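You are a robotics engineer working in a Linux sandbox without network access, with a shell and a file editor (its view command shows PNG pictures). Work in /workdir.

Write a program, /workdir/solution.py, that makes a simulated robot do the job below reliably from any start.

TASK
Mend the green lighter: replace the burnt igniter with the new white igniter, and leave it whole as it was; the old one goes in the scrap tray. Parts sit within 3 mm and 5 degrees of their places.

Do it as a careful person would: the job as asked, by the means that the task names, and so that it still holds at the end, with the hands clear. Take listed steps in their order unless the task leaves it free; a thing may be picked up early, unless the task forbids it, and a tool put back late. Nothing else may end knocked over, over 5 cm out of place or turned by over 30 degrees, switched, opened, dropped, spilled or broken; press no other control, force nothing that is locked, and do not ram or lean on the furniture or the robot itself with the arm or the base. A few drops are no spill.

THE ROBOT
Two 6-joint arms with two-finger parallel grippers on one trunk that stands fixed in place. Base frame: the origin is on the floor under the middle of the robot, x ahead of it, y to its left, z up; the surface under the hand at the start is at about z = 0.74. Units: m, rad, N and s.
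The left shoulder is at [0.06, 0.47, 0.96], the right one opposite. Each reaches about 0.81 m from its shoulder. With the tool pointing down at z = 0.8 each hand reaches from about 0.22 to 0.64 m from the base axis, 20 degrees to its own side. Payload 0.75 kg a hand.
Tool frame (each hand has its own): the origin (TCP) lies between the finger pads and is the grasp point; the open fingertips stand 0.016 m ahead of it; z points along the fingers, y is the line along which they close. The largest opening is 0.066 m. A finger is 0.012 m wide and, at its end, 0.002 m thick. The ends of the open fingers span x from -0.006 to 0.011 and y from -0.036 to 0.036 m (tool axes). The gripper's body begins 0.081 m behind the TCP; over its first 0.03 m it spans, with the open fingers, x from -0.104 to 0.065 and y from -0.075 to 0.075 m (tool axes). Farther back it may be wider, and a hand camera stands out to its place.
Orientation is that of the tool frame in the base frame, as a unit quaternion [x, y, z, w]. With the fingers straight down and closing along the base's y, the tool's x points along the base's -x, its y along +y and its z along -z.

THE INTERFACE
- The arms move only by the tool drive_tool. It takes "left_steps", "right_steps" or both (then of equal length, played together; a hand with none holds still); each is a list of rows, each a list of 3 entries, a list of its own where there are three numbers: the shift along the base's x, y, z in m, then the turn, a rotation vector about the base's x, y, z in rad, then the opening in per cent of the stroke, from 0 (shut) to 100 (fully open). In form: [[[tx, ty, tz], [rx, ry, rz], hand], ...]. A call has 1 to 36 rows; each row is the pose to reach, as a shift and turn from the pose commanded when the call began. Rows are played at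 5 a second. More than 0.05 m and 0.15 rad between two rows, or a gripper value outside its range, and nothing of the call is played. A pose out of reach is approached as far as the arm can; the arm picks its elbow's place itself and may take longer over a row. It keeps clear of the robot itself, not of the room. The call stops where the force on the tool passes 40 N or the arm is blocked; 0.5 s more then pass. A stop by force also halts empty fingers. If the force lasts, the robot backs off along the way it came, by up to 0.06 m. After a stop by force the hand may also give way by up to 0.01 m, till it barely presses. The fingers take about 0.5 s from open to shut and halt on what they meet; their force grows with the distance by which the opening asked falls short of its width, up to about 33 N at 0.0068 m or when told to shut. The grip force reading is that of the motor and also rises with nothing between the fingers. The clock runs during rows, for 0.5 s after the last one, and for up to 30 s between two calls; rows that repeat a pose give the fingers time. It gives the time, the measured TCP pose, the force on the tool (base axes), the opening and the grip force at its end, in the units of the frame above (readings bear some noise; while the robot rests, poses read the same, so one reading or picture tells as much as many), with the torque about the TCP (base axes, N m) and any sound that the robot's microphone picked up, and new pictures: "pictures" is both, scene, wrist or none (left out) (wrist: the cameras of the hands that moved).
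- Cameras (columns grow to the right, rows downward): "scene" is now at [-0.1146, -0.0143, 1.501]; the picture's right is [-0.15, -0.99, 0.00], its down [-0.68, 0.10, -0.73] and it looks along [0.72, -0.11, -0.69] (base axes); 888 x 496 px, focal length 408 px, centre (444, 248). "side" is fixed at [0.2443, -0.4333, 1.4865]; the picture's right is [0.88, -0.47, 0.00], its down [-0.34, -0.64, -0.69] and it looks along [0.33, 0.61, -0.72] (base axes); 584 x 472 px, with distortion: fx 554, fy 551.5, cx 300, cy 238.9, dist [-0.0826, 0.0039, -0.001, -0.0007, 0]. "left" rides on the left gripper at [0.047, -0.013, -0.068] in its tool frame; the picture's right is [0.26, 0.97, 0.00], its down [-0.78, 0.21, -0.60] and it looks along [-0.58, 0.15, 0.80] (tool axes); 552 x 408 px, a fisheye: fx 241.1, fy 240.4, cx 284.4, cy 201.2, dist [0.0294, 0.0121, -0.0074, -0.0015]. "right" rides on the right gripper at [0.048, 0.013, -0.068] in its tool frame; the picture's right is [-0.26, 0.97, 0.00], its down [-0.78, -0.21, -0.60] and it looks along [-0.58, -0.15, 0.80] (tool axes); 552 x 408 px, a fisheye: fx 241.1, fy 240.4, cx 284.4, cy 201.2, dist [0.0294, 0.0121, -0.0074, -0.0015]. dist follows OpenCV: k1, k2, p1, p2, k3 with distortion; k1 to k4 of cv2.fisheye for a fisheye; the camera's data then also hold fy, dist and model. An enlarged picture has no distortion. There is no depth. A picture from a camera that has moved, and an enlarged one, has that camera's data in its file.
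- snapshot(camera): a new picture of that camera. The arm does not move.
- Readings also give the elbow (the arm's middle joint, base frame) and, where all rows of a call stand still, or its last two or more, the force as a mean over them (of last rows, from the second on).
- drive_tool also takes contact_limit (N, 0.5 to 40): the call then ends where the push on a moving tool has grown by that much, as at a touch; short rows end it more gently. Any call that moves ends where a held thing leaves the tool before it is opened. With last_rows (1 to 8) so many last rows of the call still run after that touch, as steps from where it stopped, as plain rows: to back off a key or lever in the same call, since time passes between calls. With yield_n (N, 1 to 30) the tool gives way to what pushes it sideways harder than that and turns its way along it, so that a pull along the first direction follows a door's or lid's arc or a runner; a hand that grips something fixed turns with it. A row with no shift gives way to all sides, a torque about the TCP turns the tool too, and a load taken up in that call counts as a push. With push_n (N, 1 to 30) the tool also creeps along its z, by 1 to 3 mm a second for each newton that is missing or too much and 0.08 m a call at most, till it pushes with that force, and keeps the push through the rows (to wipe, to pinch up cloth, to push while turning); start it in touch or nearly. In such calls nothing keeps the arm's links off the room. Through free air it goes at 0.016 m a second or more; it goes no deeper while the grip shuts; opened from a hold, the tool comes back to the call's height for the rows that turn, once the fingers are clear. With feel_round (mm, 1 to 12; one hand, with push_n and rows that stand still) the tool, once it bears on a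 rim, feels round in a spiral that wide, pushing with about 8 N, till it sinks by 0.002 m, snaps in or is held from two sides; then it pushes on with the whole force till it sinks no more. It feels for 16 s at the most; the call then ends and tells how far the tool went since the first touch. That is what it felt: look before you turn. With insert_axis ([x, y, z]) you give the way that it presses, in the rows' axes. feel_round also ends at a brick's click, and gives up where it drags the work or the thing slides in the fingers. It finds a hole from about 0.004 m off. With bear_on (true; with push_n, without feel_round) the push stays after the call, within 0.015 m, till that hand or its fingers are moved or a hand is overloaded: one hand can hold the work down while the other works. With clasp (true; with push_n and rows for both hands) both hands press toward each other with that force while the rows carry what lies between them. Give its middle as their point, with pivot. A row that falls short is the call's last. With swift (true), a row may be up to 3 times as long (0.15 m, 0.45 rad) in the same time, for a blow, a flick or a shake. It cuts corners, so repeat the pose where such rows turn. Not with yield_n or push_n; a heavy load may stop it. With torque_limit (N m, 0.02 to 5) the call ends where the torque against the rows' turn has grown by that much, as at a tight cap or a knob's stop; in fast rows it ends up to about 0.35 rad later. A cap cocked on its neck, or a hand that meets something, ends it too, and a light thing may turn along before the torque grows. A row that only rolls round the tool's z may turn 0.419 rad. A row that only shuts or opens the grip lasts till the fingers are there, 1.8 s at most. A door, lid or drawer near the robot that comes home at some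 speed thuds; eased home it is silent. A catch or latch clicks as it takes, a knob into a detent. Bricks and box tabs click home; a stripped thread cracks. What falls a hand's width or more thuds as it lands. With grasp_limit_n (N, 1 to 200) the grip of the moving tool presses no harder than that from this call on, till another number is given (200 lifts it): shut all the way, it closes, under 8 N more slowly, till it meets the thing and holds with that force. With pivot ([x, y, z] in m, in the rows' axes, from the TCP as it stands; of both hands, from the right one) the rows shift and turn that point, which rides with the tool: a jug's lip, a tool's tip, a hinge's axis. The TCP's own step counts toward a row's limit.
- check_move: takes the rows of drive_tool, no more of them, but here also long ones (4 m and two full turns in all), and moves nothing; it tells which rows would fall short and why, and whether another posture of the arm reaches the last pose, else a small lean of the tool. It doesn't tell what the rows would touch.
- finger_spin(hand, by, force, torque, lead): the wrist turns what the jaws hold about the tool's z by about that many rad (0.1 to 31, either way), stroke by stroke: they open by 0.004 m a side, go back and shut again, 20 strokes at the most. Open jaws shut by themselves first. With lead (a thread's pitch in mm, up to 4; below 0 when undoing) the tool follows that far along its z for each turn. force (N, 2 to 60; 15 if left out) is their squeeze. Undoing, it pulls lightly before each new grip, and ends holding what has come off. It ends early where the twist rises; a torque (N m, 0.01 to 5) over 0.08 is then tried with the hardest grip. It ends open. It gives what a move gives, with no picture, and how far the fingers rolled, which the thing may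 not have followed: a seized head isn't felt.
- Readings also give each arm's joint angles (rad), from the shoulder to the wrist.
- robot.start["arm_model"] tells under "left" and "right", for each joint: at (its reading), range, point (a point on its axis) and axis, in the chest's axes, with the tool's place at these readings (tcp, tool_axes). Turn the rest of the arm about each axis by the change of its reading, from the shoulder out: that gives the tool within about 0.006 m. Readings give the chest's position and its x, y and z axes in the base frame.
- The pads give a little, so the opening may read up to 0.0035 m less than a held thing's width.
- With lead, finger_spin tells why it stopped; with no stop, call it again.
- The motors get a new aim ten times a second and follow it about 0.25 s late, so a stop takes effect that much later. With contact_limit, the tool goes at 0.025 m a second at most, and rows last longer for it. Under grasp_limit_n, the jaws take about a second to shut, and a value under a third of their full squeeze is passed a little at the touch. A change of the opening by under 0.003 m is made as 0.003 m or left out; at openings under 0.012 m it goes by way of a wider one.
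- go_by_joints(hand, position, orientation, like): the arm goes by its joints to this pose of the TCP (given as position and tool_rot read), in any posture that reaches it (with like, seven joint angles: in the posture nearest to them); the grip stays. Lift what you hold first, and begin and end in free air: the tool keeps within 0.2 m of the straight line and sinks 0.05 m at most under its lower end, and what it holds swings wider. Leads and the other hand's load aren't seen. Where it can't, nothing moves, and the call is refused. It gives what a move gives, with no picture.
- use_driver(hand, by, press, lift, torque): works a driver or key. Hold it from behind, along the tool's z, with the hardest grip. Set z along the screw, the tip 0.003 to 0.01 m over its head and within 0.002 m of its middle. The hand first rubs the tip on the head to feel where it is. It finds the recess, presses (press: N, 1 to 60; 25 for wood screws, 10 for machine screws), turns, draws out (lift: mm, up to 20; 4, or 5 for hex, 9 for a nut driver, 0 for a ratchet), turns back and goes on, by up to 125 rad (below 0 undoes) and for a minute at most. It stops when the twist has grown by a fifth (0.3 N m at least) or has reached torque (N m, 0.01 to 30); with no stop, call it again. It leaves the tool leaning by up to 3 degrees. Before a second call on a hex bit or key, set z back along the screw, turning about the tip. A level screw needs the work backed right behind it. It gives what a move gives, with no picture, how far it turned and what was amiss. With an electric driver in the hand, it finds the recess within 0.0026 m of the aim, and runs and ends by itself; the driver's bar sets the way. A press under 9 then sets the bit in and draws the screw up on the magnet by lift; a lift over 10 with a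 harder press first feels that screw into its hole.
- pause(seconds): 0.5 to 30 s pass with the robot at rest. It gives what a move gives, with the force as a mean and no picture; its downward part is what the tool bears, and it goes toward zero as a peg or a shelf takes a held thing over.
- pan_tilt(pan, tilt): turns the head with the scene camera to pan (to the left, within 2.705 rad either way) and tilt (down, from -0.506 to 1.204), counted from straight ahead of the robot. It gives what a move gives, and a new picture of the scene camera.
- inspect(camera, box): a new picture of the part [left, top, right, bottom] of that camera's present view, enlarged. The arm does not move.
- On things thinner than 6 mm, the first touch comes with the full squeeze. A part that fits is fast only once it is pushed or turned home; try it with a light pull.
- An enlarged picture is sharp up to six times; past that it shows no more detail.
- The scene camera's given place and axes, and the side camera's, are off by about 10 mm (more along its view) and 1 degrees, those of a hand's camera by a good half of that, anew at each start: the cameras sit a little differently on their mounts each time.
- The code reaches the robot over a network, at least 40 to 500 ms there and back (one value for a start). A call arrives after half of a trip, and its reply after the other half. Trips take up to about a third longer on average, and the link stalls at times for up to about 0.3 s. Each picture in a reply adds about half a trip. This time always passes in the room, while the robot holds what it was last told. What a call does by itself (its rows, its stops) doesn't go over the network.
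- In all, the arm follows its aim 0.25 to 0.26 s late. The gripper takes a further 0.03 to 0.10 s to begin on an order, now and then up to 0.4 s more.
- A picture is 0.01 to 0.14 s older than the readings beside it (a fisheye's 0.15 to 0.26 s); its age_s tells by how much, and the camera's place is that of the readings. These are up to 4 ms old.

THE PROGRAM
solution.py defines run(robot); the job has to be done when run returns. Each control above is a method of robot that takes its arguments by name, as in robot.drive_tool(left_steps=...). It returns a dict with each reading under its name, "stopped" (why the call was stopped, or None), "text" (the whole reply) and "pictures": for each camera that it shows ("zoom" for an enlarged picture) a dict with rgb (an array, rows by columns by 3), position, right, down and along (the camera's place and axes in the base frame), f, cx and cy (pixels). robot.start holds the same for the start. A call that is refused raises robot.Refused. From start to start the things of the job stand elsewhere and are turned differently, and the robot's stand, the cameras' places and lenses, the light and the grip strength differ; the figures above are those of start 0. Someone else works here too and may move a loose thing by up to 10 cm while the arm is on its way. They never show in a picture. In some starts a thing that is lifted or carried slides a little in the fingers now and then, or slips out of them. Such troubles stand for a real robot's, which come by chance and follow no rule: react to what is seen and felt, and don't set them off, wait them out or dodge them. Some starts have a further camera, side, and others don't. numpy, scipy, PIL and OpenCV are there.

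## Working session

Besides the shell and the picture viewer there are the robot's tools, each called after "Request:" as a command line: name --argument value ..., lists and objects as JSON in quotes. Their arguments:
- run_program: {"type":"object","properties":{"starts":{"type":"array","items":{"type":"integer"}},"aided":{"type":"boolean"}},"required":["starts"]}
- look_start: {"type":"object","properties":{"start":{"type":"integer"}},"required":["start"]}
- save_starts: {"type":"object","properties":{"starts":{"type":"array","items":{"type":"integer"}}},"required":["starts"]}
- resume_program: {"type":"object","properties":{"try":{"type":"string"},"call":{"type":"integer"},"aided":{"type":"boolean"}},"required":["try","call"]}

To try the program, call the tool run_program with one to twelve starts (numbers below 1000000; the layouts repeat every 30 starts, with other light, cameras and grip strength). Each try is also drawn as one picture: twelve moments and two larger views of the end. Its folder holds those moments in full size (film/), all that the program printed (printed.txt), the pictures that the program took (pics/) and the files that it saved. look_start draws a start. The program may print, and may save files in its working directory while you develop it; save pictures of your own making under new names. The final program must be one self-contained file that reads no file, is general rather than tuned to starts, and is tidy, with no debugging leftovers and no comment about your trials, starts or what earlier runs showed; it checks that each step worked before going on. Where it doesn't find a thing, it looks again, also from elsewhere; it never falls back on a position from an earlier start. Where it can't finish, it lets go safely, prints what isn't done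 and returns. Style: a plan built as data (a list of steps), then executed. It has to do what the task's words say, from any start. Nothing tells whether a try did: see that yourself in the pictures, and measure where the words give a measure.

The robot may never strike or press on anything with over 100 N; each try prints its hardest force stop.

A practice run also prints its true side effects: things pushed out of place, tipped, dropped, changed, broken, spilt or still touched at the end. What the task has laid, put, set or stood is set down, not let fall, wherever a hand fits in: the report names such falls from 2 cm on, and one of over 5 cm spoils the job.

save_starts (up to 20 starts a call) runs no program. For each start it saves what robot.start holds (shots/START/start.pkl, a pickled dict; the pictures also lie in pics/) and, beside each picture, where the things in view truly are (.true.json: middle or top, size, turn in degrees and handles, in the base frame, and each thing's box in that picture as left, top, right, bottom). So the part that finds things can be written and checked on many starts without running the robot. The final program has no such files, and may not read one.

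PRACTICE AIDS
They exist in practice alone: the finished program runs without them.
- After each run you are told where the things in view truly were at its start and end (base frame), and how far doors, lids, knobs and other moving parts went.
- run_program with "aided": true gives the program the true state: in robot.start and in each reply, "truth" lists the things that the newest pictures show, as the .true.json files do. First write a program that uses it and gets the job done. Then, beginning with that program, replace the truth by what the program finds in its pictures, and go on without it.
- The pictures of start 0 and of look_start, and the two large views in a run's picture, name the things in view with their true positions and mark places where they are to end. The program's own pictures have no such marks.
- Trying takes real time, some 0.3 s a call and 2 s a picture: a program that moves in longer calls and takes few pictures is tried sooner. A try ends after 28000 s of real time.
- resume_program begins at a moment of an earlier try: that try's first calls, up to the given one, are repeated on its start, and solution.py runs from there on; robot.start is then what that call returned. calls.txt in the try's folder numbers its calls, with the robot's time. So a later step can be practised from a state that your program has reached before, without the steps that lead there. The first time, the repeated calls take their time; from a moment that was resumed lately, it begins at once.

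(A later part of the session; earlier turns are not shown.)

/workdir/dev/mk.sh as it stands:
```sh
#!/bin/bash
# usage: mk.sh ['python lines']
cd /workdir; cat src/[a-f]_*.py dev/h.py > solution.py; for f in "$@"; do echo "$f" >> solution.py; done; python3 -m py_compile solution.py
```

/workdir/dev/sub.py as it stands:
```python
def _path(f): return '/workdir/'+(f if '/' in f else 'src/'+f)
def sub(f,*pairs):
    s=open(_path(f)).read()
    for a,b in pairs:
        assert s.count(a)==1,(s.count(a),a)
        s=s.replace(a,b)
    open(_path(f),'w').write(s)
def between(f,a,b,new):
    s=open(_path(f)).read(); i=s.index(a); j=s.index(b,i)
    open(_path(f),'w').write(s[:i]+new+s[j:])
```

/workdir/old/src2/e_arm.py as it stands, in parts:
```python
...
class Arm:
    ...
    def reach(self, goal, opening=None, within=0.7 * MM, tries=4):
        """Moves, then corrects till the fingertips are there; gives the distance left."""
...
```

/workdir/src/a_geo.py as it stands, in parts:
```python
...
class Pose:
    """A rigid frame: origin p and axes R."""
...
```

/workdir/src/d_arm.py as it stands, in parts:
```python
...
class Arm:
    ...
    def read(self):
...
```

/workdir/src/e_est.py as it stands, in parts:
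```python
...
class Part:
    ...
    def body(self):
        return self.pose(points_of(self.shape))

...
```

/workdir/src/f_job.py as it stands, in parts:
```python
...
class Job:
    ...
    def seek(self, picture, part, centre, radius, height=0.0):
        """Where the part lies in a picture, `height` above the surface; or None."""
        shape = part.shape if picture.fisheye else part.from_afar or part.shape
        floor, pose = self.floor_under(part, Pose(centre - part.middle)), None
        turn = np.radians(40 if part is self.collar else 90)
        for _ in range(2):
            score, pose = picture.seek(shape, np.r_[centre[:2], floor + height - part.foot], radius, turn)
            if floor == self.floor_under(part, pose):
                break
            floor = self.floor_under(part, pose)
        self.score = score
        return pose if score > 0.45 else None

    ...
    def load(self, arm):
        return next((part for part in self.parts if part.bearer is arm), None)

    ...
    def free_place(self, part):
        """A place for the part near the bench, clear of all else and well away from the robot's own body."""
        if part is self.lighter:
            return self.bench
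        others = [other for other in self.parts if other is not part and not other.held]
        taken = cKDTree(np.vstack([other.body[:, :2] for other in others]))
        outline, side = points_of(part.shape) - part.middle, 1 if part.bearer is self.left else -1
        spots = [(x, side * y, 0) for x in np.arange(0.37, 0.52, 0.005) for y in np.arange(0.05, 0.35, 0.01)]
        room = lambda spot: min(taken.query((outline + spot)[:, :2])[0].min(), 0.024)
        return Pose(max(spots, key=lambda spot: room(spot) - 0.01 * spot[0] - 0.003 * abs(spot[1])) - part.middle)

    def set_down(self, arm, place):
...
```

```bash
cd /workdir; awk '/=== 9 /{c++} c>=1' runs/075_start48/log.txt | cut -c1-260 | grep -v ' board r' | head -64
```

```text
=== 9 close the cover (call 281)
  #282 t328 R n14 tip[334.4 -293.8 912.4] F[7 3 -2] w40.7  e[-16 4 12 35 -9 -59] miss [4.4 6.2 12.4 1.8 -2.0 -0.1] 
  #283 t331 L n13 tip[364.4 61.7 826.2] F[-8 9 1] w65.9  e[-5 8 -7 44 -11 -43] miss [-0.9 7.6 -16.2 1.9 1.3 0.0] 
    seek lighter 0.94 [361.1 -45.2 740.0][0.0 0.0 -3.7]
    fit[145] #284 L lighter r4 ok 0.99 n183 chi0 d[0.3 0.3 0.2 0.0 0.1 0.1] tipd[-0.1 0.0 -0.2] [361.4 -44.8 740.0][0.0 0.0 -3.6]
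  #285 t334 L n6 tip[475.4 83.9 849.4] F[-13 7 0] w65.9  e[-7 3 -7 33 -6 -33] miss [0.9 -0.5 -1.6 -0.6 0.1 -0.1] 
    seek cover 0.97 [475.8 -14.9 738.0][0.0 0.0 1.2]
    fit[147] #286 L cover r4 ok 0.99 n183 chi1 d[-1.6 1.0 0.1 -0.0 0.0 -1.2] tipd[0.0 -0.1 -0.1] [474.3 -14.0 738.0][0.0 -0.0 0.0]
  #287 t336 L n5 tip[473.6 7.1 805.5] F[-14 12 1] w65.9  e[-5 4 -12 27 -6 -24] miss [-2.5 -0.9 -1.0 0.0 0.1 -0.3] 
    fit[148] #288 L cover r4 NO 0.00 n0 chi0 d[0.0 -0.0 -0.0 0.0 0.0 -0.0] tipd[0.0 0.0 0.0] 
    fit[149] #288 L cover r11 NO 0.08 n14 chi2 d[0.0 -0.0 -0.0 0.0 0.0 -0.0] tipd[0.0 0.0 0.0] 
    fit[150] #288 L cover r24 NO 0.08 n13 chi8 d[0.0 -0.0 -0.0 0.0 0.0 -0.0] tipd[0.0 0.0 0.0] 
   TRUTH white ign [379 13 755] y-94 t0 | red trigg [373 -24 753] y-94 t0 | green cas [535 25 757] y-91 t0 | nose coll [353 -167 752] y-5 t90 | scrap tra [485 -135 762] y-90 t0 | green lig [368 -50 749] y-94 t0 | gas tank [369 58 752] y-94 t0 | burnt ign [483 
!!! TROUBLE the cover isn't where it should be
=== 9 close the cover (call 288)
  #289 t338 L n6 tip[368.3 53.8 849.0] F[10 -8 -4] w65.9  e[-1 -33 17 42 -28 -40] miss [2.8 -0.2 6.5 0.1 -0.0 0.3] 
    seek lighter 0.95 [361.3 -45.2 740.0][0.0 0.0 -3.7]
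    fit[152] #290 L lighter r4 ok 0.99 n183 chi0 d[0.2 -0.4 0.9 -0.1 0.0 0.2] tipd[0.1 0.4 -0.8] [361.7 -45.0 740.0][0.0 0.0 -3.5]
  #291 t341 L n6 tip[472.2 85.4 845.0] F[-12 8 0] w65.9  e[-8 6 -12 29 -9 -32] miss [-2.1 0.0 -6.0 -0.1 0.1 -0.3] 
    seek cover 0.98 [527.2 -27.0 738.0][0.0 0.0 -1.2]
    fit[154] #292 L cover r4 ok 1.00 n166 chi0 d[-0.1 1.5 -0.2 0.0 -0.0 0.2] tipd[0.1 -0.2 0.2] [527.1 -25.8 738.0][-0.0 0.0 -1.1]
  #293 t343 L n6 tip[529.3 -4.1 804.3] F[-17 12 2] w65.9  e[-3 3 -11 33 -5 -24] miss [0.0 -0.3 -2.1 0.0 -0.1 -0.0] 
    fit[155] #294 L cover r4 ok 0.99 n183 chi1 d[0.6 -1.7 0.4 -0.0 -0.0 -0.3] tipd[-0.3 0.7 -0.3] [527.4 -26.8 738.0][0.0 0.0 -1.4]
  #295 t345 L n2 tip[528.6 -4.2 782.0] F[-17 12 2] w65.9  e[-3 6 -18 34 -9 -32] miss [-0.9 0.7 -0.5 0.1 0.2 0.1] 
    fit[157] #296 L cover r4 ok 0.99 n183 chi0 d[0.0 -0.2 0.2 0.0 0.0 -0.0] tipd[-0.1 0.1 -0.2] [527.2 -26.9 738.0][0.0 0.0 -1.3]
  #297 t346 L n2 tip[530.3 -5.4 770.2] F[-9 7 3] w65.9  e[-4 4 -10 36 -9 -34] miss [0.7 -0.4 0.7 -0.0 -0.1 0.1] 
   TRUTH white ign [379 13 755] y-94 t0 | red trigg [373 -24 753] y-94 t0 | green cas [535 25 757] y-91 t0 | nose coll [353 -167 752] y-5 t90 | scrap tra [485 -135 762] y-90 t0 | green lig [368 -50 749] y-94 t0 | gas tank [369 58 752] y-94 t0 | burnt ign [483 
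!!! TROUBLE the left hand can't reach there
  #298 t348 L n5 tip[530.7 -5.7 770.0] F[-3 2 2] w65.9  e[-4 4 -10 36 -5 -32]
  #299 t349 L n2 tip[529.7 -4.6 780.2] F[19 -14 -5] w65.9  e[-4 -36 -7 31 -5 -26] miss [-1.1 1.1 -1.8 0.2 0.2 0.0] touch
  #300 t350 L n2 tip[531.2 -5.2 791.1] F[-3 2 -6] w65.9  e[-3 -47 -1 34 -13 -36] miss [0.5 0.5 -1.9 0.2 0.3 0.2] 
=== 9 close the cover (call 300)
  #301 t352 L n9 tip[367.0 53.2 850.2] F[10 -8 -3] w65.9  e[-3 -31 12 42 -22 -40] miss [1.3 -0.7 7.7 -0.2 -0.5 -0.1] 
    seek lighter 0.94 [361.5 -45.3 740.0][0.0 0.0 -3.7]
    fit[160] #302 L lighter r4 ok 0.99 n183 chi0 d[0.2 -0.4 0.2 -0.0 0.0 0.1] tipd[-0.0 0.2 -0.2] [361.7 -45.6 740.0][0.0 0.0 -3.6]
  #303 t355 L n8 tip[528.4 72.5 844.5] F[-17 10 -1] w65.9  e[-5 3 -11 27 -9 -18] miss [-0.3 0.6 -6.5 -0.4 0.3 -0.5] 
    seek cover 0.98 [527.3 -27.4 738.0][0.0 0.0 -1.2]
    fit[162] #304 L cover r4 ok 0.99 n183 chi0 d[-0.3 1.2 0.0 -0.0 -0.0 0.1] tipd[0.0 -0.2 -0.0] [527.0 -26.3 738.0][0.0 -0.0 -1.1]
   TRUTH white ign [379 13 755] y-94 t0 | red trigg [373 -24 753] y-94 t0 | green cas [535 25 757] y-91 t0 | nose coll [353 -167 752] y-5 t90 | scrap tra [485 -135 762] y-90 t0 | green lig [368 -50 749] y-94 t0 | gas tank [369 58 752] y-94 t0 | burnt ign [483 
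!!! TROUBLE the cover is out of reach
=== 9 close the cover (call 304)
  #305 t358 L n8 tip[366.5 51.3 848.0] F[10 -8 -3] w65.9  e[-2 -35 17 43 -26 -42] miss [0.7 -2.1 5.5 0.0 0.0 0.4] 
    seek lighter 0.94 [361.6 -45.8 740.0][0.0 0.0 -3.7]
    fit[164] #306 L lighter r4 ok 0.99 n183 chi0 d[-0.0 -0.7 0.8 -0.0 0.0 0.1] tipd[0.1 0.4 -0.7] [361.7 -45.9 740.0][0.0 0.0 -3.5]
  #307 t361 L n8 tip[525.8 71.1 845.2] F[-16 9 -1] w65.9  e[-10 6 -17 26 -2 -28] miss [-2.4 -1.8 -5.8 -0.5 -0.0 -0.6] 
    seek cover 0.98 [526.8 -26.4 738.0][0.0 0.0 -1.2]
    fit[166] #308 L cover r4 ok 0.99 n183 chi0 d[0.1 -0.0 0.0 0.0 -0.0 0.1] tipd[-0.0 0.0 -0.0] [526.9 -26.4 738.0][0.0 -0.0 -1.1]
   TRUTH white ign [379 13 755] y-94 t0 | red trigg [373 -24 753] y-94 t0 | green cas [535 25 757] y-91 t0 | nose coll [353 -167 752] y-5 t90 | scrap tra [485 -135 762] y-90 t0 | green lig [368 -50 749] y-94 t0 | gas tank [369 58 752] y-94 t0 | burnt ign [483 
!!! TROUBLE the cover is out of reach
=== 9 close the cover (call 308)
  #309 t364 L n8 tip[368.5 52.8 848.1] F[9 -9 -3] w65.9  e[-1 -34 17 43 -27 -35] miss [2.8 -0.5 5.5 0.2 -0.0 0.0] 
    seek lighter 0.94 [361.5 -45.9 740.0][0.0 0.0 -3.7]
    fit[168] #310 L lighter r4 ok 0.99 n183 chi0 d[0.1 -0.5 0.7 -0.0 0.0 0.1] tipd[0.1 0.4 -0.6] [361.7 -45.9 740.0][0.0 0.0 -3.6]
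  #311 t367 L n8 tip[526.5 71.2 845.8] F[-17 9 0] w65.9  e[-8 3 -8 29 -11 -23] miss [-1.7 -1.7 -5.2 -0.3 0.2 -0.3] 
    seek cover 0.98 [526.8 -26.4 738.0][0.0 0.0 -1.2]
    fit[170] #312 L cover r4 ok 0.99 n183 chi0 d[0.2 0.2 0.0 0.0 0.0 0.1] tipd[-0.0 -0.0 -0.0] [526.9 -26.3 738.0][0.0 -0.0 -1.1]
   TRUTH white ign [379 13 755] y-94 t0 | red trigg [373 -24 753] y-94 t0 | green cas [535 25 757] y-91 t0 | nose coll [353 -167 752] y-5 t90 | scrap tra [485 -135 762] y-90 t0 | green lig [368 -50 749] y-94 t0 | gas tank [369 58 752] y-94 t0 | burnt ign [483 
!!! TROUBLE the cover is out of reach
=== 9 close the cover (call 312)
  #313 t370 L n8 tip[367.1 52.6 846.9] F[11 -8 -4] w65.9  e[-4 -35 17 47 -26 -48] miss [1.4 -0.7 4.4 0.2 -0.0 0.6] 
    seek lighter 0.94 [361.5 -45.9 740.0][0.0 0.0 -3.7]
    fit[172] #314 L lighter r4 ok 0.99 n183 chi0 d[0.1 -0.3 0.4 -0.0 0.0 0.1] tipd[0.0 0.2 -0.3] [361.7 -45.9 740.0][0.0 0.0 -3.6]
  #315 t373 L n8 tip[526.1 73.1 845.8] F[-15 10 0] w65.9  e[-7 13 -29 23 2 -23] miss [-2.2 0.1 -5.2 -0.7 -0.1 -0.6] 
    seek cover 0.98 [526.8 -26.3 738.0][0.0 0.0 -1.2]
```

```bash
cd /workdir; for r in 053_start8 054_start8 065_start19 041_start0 041_start1 044_start1; do echo == $r; grep -E 'TRUTH|!!!' runs/$r/log.txt | grep -B2 -m2 "isn't where" | cut -c1-330; done; grep -B30 -m1 '=== 5' runs/075_start48/log.txt | grep -E 'TRUTH|#1[45]' | cut -c1-160 | head -8
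```

```text
== 053_start8
   TRUTH white ign [485 284 757] y-90 t0 | red trigg [575 171 764] y-90 t0 | green cas [572 202 771] y-90 t0 | nose coll [565 116 764] y88 t90 | scrap tra [485 -135 762] y-90 t0 | green lig [572 146 760] y-90 t0 |
   TRUTH white ign [485 284 757] y-90 t0 | red trigg [369 -15 807] y-91 t0 | green cas [367 15 813] y-91 t0 | nose coll [359 -71 807] y-26 t90 | scrap tra [485 -135 762] y-90 t0 | green lig [366 -41 803] y-91 t0 |
!!! TROUBLE the lighter isn't where it should be
   TRUTH white ign [485 284 757] y-90 t0 | red trigg [366 -13 800] y-91 t0 | green cas [364 18 806] y-91 t0 | nose coll [355 -68 800] y-125 t90 | scrap tra [485 -135 762] y-90 t0 | green lig [363 -38 796] y-91 t0 |
!!! TROUBLE the lighter isn't where it should be
== 054_start8
   TRUTH white ign [368 17 755] y-92 t0 | red trigg [372 -229 747] y-90 t0 | green cas [372 212 746] y-90 t0 | nose coll [346 -165 752] y-1 t90 | scrap tra [485 -135 762] y-90 t0 | green lig [359 -47 749] y-92 t0 | gas tank [357 62 752] y-92 t0 | burnt ign [483 -134 761] y-90 t0 |
   TRUTH white ign [368 17 755] y-92 t0 | red trigg [339 -284 747] y-90 t0 | green cas [372 212 746] y-90 t0 | nose coll [346 -165 752] y-1 t90 | scrap tra [485 -135 762] y-90 t0 | green lig [359 -47 749] y-92 t0 | gas tank [357 62 752] y-92 t0 | burnt ign [483 -134 761] y-90 t0 |
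!!! TROUBLE the trigger isn't where it should be
== 065_start19
   TRUTH white ign [485 284 757] y-90 t0 | red trigg [378 -228 747] y-90 t0 | green cas [375 212 746] y-90 t0 | nose coll [346 -161 752] y-2 t90 | scrap tra [485 -135 762] y-90 t0 | green lig [360 -38 749] y-92 t0 | gas tank [356 71 752] y-92 t0 | burnt ign [489 -129 761] y-90 t0 |
   TRUTH white ign [452 206 757] y-94 t0 | red trigg [378 -228 747] y-90 t0 | green cas [375 212 746] y-90 t0 | nose coll [346 -161 752] y-2 t90 | scrap tra [485 -135 762] y-90 t0 | green lig [360 -38 749] y-92 t0 | gas tank [356 71 752] y-92 t0 | burnt ign [489 -129 761] y-90 t0 |
!!! TROUBLE the new igniter isn't where it should be
== 041_start0
   TRUTH white ign [374 22 755] y-93 t0 | red trigg [300 -67 747] y-89 t0 | green cas [358 242 746] y-90 t0 | nose coll [351 -162 752] y-1 t90 | scrap tra [485 -135 762] y-90 t0 | green lig [364 -42 749] y-93 t0 | gas tank [364 67 752] y-93 t0 | burnt ign [490 -128 761] y-89 t0 |
   TRUTH white ign [374 22 755] y-93 t0 | red trigg [246 -15 747] y-90 t0 | green cas [358 242 746] y-90 t0 | nose coll [351 -162 752] y-1 t90 | scrap tra [485 -135 762] y-90 t0 | green lig [364 -42 749] y-93 t0 | gas tank [364 67 752] y-93 t0 | burnt ign [490 -128 761] y-89 t0 |
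!!! TROUBLE the trigger isn't where it should be
== 041_start1
   TRUTH white ign [374 19 755] y-93 t0 | green cas [358 240 746] y-90 t0 | nose coll [352 -166 752] y-1 t90 | scrap tra [485 -135 762] y-90 t0 | green lig [365 -45 749] y-92 t0 | red trigg [296 -66 747] y-90 t0 | gas tank [364 63 752] y-92 t0 | burnt ign [489 -130 761] y-90 t0 |
   TRUTH white ign [374 19 755] y-93 t0 | green cas [358 240 746] y-90 t0 | nose coll [352 -166 752] y-1 t90 | scrap tra [485 -135 762] y-90 t0 | green lig [365 -45 749] y-92 t0 | red trigg [305 -9 747] y-88 t0 | gas tank [364 63 752] y-92 t0 | burnt ign [489 -130 761] y-90 t0 |
!!! TROUBLE the trigger isn't where it should be
== 044_start1
   TRUTH white ign [377 18 755] y-92 t0 | green cas [367 197 746] y-90 t0 | nose coll [358 -165 752] y-2 t90 | scrap tra [485 -135 762] y-90 t0 | green lig [369 -46 749] y-92 t0 | red trigg [372 -20 753] y-91 t0 | gas tank [366 62 752] y-92 t0 | burnt ign [491 -131 761] y-90 t0 |
   TRUTH white ign [377 18 755] y-92 t0 | green cas [431 37 783] y-94 t2 | nose coll [358 -165 752] y-2 t90 | scrap tra [485 -135 762] y-90 t0 | green lig [369 -46 749] y-92 t0 | red trigg [372 -20 753] y-91 t0 | gas tank [366 62 752] y-92 t0 | burnt ign [491 -131 761] y-90 t0 |
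!!! TROUBLE the cover isn't where it should be
  #140 t164 R n5 tip[352.2 -89.7 757.6] F[3 2 0] w5.3  e[-11 10 -4 84 -4 -98]
  #141 t165 R n2 tip[353.5 -89.1 769.9] F[4 3 -6] w5.0  e[-11 -11 -3 79 -1 -90] miss [1.3 0.5 0.3 0.1 -0.2 -0.3] touch
  #142 t166 R n2 tip[352.1 -88.3 793.5] F[-1 0 -5] w5.0  e[-12 -10 -12 68 -2 -76] miss [-0.1 1.3 0.5 0.4 -0.1 0.1] 
   TRUTH white ign [485 284 757] y-90 t0 | red trigg [371 -25 753] y-93 t0 | green cas [370 6 794] y-93 t2 | nose coll [353 -167 752] y-5 t90 | scrap tra [485 -
  #143 t169 R n11 tip[334.3 -290.9 911.6] F[7 3 -3] w5.0  e[-20 7 12 35 -5 -63] miss [4.3 9.1 11.6 2.2 -1.6 0.3] 
  #144 t171 L n4 tip[419.3 -9.0 791.5] F[-11 10 2] w49.8  e[-9 5 -10 35 -10 -37] miss [-0.9 -1.4 -0.2 -0.5 0.4 -0.0] 
  #145 t173 L n4 tip[476.3 8.1 789.6] F[-14 11 1] w49.8  e[-6 -1 -3 29 -19 -30] miss [0.2 0.6 -1.2 0.0 0.3 -0.3] 
    fit[62] #146 L cover(held) r4 ok 0.99 n164 chi5 d[-0.7 0.3 -0.8 2.3 0.0 -0.9] tipd[0.0 0.0 0.0] [474.2 -13.4 770.0][2.3 0.3 -1.2]
```

```bash
cd /workdir; python3 - <<'E'
exec(open('dev/sub.py').read())
sub('f_job.py',
('''        turn = np.radians(40 if part is self.collar else 90)
''','''        turn = np.radians(40 if part in (self.collar, self.tray) else 90)  # these two are nearly square
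'''),
('''        """A place for the part near the bench, clear of all else and well away from the robot's own body."""
''','''        """A place for the part near the bench: clear of all else and of the robot's body, and well within reach."""
'''),
('''        return Pose(max(spots, key=lambda spot: room(spot) - 0.01 * spot[0] - 0.003 * abs(spot[1])) - part.middle)
''','''        stretch = lambda spot: max(np.linalg.norm((spot - part.bearer.chain.points[0])[:2]), 0.45)
        merit = lambda spot: room(spot) - 0.1 * stretch(spot) - 0.01 * spot[0] - 0.003 * abs(spot[1])
        return Pose(max(spots, key=merit) - part.middle)
'''))
E
python3 - <<'E'
import pickle
s=pickle.load(open('/workdir/shots/0/start.pkl','rb')) if __import__('os').path.exists('/workdir/shots/0/start.pkl') else None
print(s and (s['arm_model']['left']['point'][0], s['chest position'], s['arm_model']['left']['range'], s['arm_model']['left']['point']))
E
bash dev/mk.sh && echo ok; cp -r src old/src_076
```

```text
([0.06, 0.47, -0.0481], [0.0002, -0.0001, 0.9601], [[-3.05433, 3.05433], [-1.81514, 1.22173], [0.0, 0.0], [0.03491, 3.10669], [-3.05433, 3.05433], [-1.8326, 2.19911], [-3.05433, 3.05433]], [[0.06, 0.47, -0.0481], [0.06, 0.47, 0.0], [0.06, 0.47, 0.0], [0.1169, 0.4309, 0.298], [0.2809, 0.3182, 0.3182], [0.3629, 0.2619, 0.3282], [0.3619, 0.2624, 0.2235]])
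ok
```

Request:
run_program --starts '[47,48,61,62,63,64]' --aided true

```text
start 47: the program ran to its end; ended at 566 s after 447 calls; force stops 0; side effects: none; picture: runs/076_start47/film.png
truly, at the start (base frame, m): white igniter middle [0.485, 0.284, 0.757], turned -90.0 degrees; red trigger middle [0.575, 0.171, 0.764], turned -90.0 degrees; green case cover middle [0.572, 0.202, 0.771], turned -90.0 degrees; nose collar middle [0.565, 0.116, 0.764], turned 88.0 degrees; scrap tray top [0.485, -0.135, 0.755], turned -90.0 degrees; scrap tray middle [0.485, -0.135, 0.762], turned -90.0 degrees; gas lighter board middle [0.555, 0.12, 0.745], turned -90.0 degrees; green lighter middle [0.572, 0.146, 0.76], turned -90.0 degrees
truly, at the end (base frame, m): white igniter middle [0.577, 0.208, 0.766], turned -90.0 degrees; red trigger middle [0.574, 0.17, 0.764], turned -90.0 degrees; green case cover middle [0.571, 0.2, 0.771], turned -90.0 degrees; nose collar middle [0.564, 0.114, 0.764], turned 177.0 degrees; burnt igniter middle [0.485, -0.134, 0.761], turned -89.0 degrees; scrap tray top [0.485, -0.135, 0.755], turned -90.0 degrees; scrap tray middle [0.485, -0.135, 0.762], turned -90.0 degrees; green lighter middle [0.571, 0.144, 0.76], turned -90.0 degrees; gas lighter board middle [0.555, 0.12, 0.745], turned -90.0 degrees
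TROUBLE 3 call 126 a move was stopped: stopped in row 2 (right hand): the held thing left the tool; the commanded pose is now the measured one
MENDED
0@0 1@12 2@39 f12 3@84 f10 4@138 5@163 6@191 7@233 8@274 9@313 f12 10@361 f16 11@419 12@446 cpu 20

start 48: the program ran to its end; ended at 488 s after 420 calls; force stops 0; side effects: none; picture: runs/076_start48/film.png
truly, at the start (base frame, m): white igniter middle [0.485, 0.284, 0.757], turned -90.0 degrees; red trigger middle [0.575, 0.171, 0.764], turned -90.0 degrees; green case cover middle [0.572, 0.202, 0.771], turned -90.0 degrees; nose collar middle [0.565, 0.116, 0.764], turned 88.0 degrees; scrap tray top [0.485, -0.135, 0.755], turned -90.0 degrees; scrap tray middle [0.485, -0.135, 0.762], turned -90.0 degrees; gas lighter board middle [0.555, 0.12, 0.745], turned -90.0 degrees; green lighter middle [0.572, 0.146, 0.76], turned -90.0 degrees
truly, at the end (base frame, m): white igniter middle [0.579, 0.21, 0.766], turned -90.0 degrees; red trigger middle [0.576, 0.172, 0.764], turned -90.0 degrees; green case cover middle [0.573, 0.202, 0.771], turned -90.0 degrees; nose collar middle [0.566, 0.116, 0.764], turned 179.0 degrees; burnt igniter middle [0.484, -0.132, 0.761], turned -88.0 degrees; scrap tray top [0.485, -0.135, 0.755], turned -90.0 degrees; scrap tray middle [0.485, -0.135, 0.762], turned -90.0 degrees; green lighter middle [0.573, 0.146, 0.76], turned -90.0 degrees; gas lighter board middle [0.555, 0.12, 0.745], turned -90.0 degrees
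MENDED
0@0 1@12 2@50 f18 3@101 f10 4@136 5@148 6@179 7@208 8@249 9@288 f10 10@331 f18 11@392 12@419 cpu 17

start 61: the program ran to its end; ended at 689 s after 482 calls; force stops 0; side effects: none; picture: runs/076_start61/film.png
truly, at the start (base frame, m): white igniter middle [0.485, 0.284, 0.757], turned -90.0 degrees; red trigger middle [0.575, 0.171, 0.764], turned -90.0 degrees; green case cover middle [0.572, 0.202, 0.771], turned -90.0 degrees; nose collar middle [0.565, 0.116, 0.764], turned 88.0 degrees; scrap tray top [0.485, -0.135, 0.755], turned -90.0 degrees; scrap tray middle [0.485, -0.135, 0.762], turned -90.0 degrees; gas lighter board middle [0.555, 0.12, 0.745], turned -90.0 degrees; green lighter middle [0.572, 0.146, 0.76], turned -90.0 degrees
truly, at the end (base frame, m): white igniter middle [0.579, 0.21, 0.766], turned -91.0 degrees; red trigger middle [0.575, 0.172, 0.764], turned -90.0 degrees; green case cover middle [0.573, 0.203, 0.771], turned -91.0 degrees; nose collar middle [0.564, 0.116, 0.764], turned 179.0 degrees; burnt igniter middle [0.488, -0.135, 0.761], turned -89.0 degrees; scrap tray top [0.485, -0.135, 0.755], turned -90.0 degrees; scrap tray middle [0.485, -0.135, 0.762], turned -90.0 degrees; green lighter middle [0.572, 0.147, 0.76], turned -91.0 degrees; gas lighter board middle [0.555, 0.12, 0.745], turned -90.0 degrees
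TROUBLE 10 call 377 the collar isn't where it should be
MENDED
0@0 1@12 2@38 f18 3@109 f8 4@142 5@155 6@182 7@223 8@260 9@306 f10 10@350 f16 11@454 12@481 cpu 21

start 62: the program ran to its end; ended at 642 s after 449 calls; force stops 0; side effects: none; picture: runs/076_start62/film.png
truly, at the start (base frame, m): white igniter middle [0.485, 0.285, 0.757], turned -90.0 degrees; green case cover middle [0.572, 0.202, 0.771], turned -90.0 degrees; nose collar middle [0.565, 0.116, 0.764], turned 88.0 degrees; scrap tray top [0.485, -0.135, 0.755], turned -90.0 degrees; scrap tray middle [0.485, -0.135, 0.762], turned -90.0 degrees; gas lighter board middle [0.555, 0.12, 0.745], turned -90.0 degrees; green lighter middle [0.572, 0.146, 0.76], turned -90.0 degrees
truly, at the end (base frame, m): white igniter middle [0.579, 0.21, 0.766], turned -90.0 degrees; red trigger middle [0.575, 0.172, 0.764], turned -90.0 degrees; green case cover middle [0.573, 0.202, 0.771], turned -90.0 degrees; nose collar middle [0.566, 0.116, 0.764], turned 180.0 degrees; burnt igniter middle [0.485, -0.132, 0.761], turned -89.0 degrees; scrap tray top [0.485, -0.135, 0.755], turned -90.0 degrees; scrap tray middle [0.485, -0.135, 0.762], turned -90.0 degrees; green lighter middle [0.573, 0.146, 0.76], turned -90.0 degrees; gas lighter board middle [0.555, 0.12, 0.745], turned -90.0 degrees
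TROUBLE 1 call 27 a move was stopped: stopped in row 3 (left hand): the held thing left the tool; the commanded pose is now the measured one
TROUBLE 3 call 141 a move was stopped: stopped in row 2 (right hand): the held thing left the tool; the commanded pose is now the measured one
MENDED
0@0 1@12 2@56 f12 3@113 f6 4@154 5@178 6@206 7@235 8@282 9@315 f14 10@368 f10 11@421 12@448 cpu 20

start 63: the program ran to its end; ended at 448 s after 416 calls; force stops 0; side effects: none; picture: runs/076_start63/film.png
truly, at the start (base frame, m): white igniter middle [0.485, 0.285, 0.757], turned -90.0 degrees; red trigger middle [0.574, 0.172, 0.764], turned -90.0 degrees; green case cover middle [0.572, 0.202, 0.771], turned -90.0 degrees; nose collar middle [0.565, 0.116, 0.764], turned 88.0 degrees; scrap tray top [0.485, -0.135, 0.755], turned -90.0 degrees; scrap tray middle [0.485, -0.135, 0.762], turned -90.0 degrees; gas lighter board middle [0.555, 0.12, 0.745], turned -90.0 degrees; green lighter middle [0.572, 0.146, 0.76], turned -90.0 degrees
truly, at the end (base frame, m): white igniter middle [0.579, 0.21, 0.766], turned -90.0 degrees; red trigger middle [0.576, 0.172, 0.764], turned -90.0 degrees; green case cover middle [0.573, 0.202, 0.771], turned -90.0 degrees; nose collar middle [0.566, 0.116, 0.764], turned 2.0 degrees; burnt igniter middle [0.487, -0.133, 0.761], turned -89.0 degrees; scrap tray top [0.485, -0.135, 0.755], turned -90.0 degrees; scrap tray middle [0.485, -0.135, 0.762], turned -90.0 degrees; green lighter middle [0.573, 0.146, 0.76], turned -90.0 degrees; gas lighter board middle [0.555, 0.12, 0.745], turned -90.0 degrees
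TROUBLE 3 call 111 a move was stopped: stopped in row 5 (right hand): the held thing left the tool; the commanded pose is now the measured one
MENDED
0@0 1@12 2@39 f10 3@82 f6 4@123 5@151 6@178 7@207 8@240 9@280 f10 10@327 f14 11@384 12@415 cpu 19

start 64: the program ran to its end; ended at 634 s after 455 calls; force stops 0; side effects: none; picture: runs/076_start64/film.png
truly, at the start (base frame, m): white igniter middle [0.485, 0.285, 0.757], turned -90.0 degrees; red trigger middle [0.574, 0.172, 0.764], turned -90.0 degrees; green case cover middle [0.572, 0.202, 0.771], turned -90.0 degrees; nose collar middle [0.565, 0.116, 0.764], turned 88.0 degrees; scrap tray top [0.485, -0.135, 0.755], turned -90.0 degrees; scrap tray middle [0.485, -0.135, 0.762], turned -90.0 degrees; gas lighter board middle [0.555, 0.12, 0.745], turned -90.0 degrees; green lighter middle [0.572, 0.146, 0.76], turned -90.0 degrees
truly, at the end (base frame, m): white igniter middle [0.577, 0.204, 0.766], turned -90.0 degrees; red trigger middle [0.573, 0.166, 0.764], turned -89.0 degrees; green case cover middle [0.571, 0.196, 0.771], turned -90.0 degrees; nose collar middle [0.564, 0.109, 0.764], turned 179.0 degrees; burnt igniter middle [0.49, -0.132, 0.761], turned -89.0 degrees; scrap tray top [0.485, -0.135, 0.755], turned -90.0 degrees; scrap tray middle [0.485, -0.135, 0.762], turned -90.0 degrees; green lighter middle [0.571, 0.14, 0.76], turned -90.0 degrees; gas lighter board middle [0.555, 0.12, 0.745], turned -90.0 degrees
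TROUBLE 1 call 40 a move was stopped: stopped in row 5 (left hand): the held thing left the tool; the commanded pose is now the measured one
TROUBLE 1 call 59 a move was stopped: stopped in row 1 (left hand): the held thing left the tool; the commanded pose is now the measured one
MENDED
0@0 1@12 2@88 f22 3@147 f8 4@180 5@192 6@220 7@250 8@283 9@318 f16 10@366 f18 11@427 12@454 cpu 19
```

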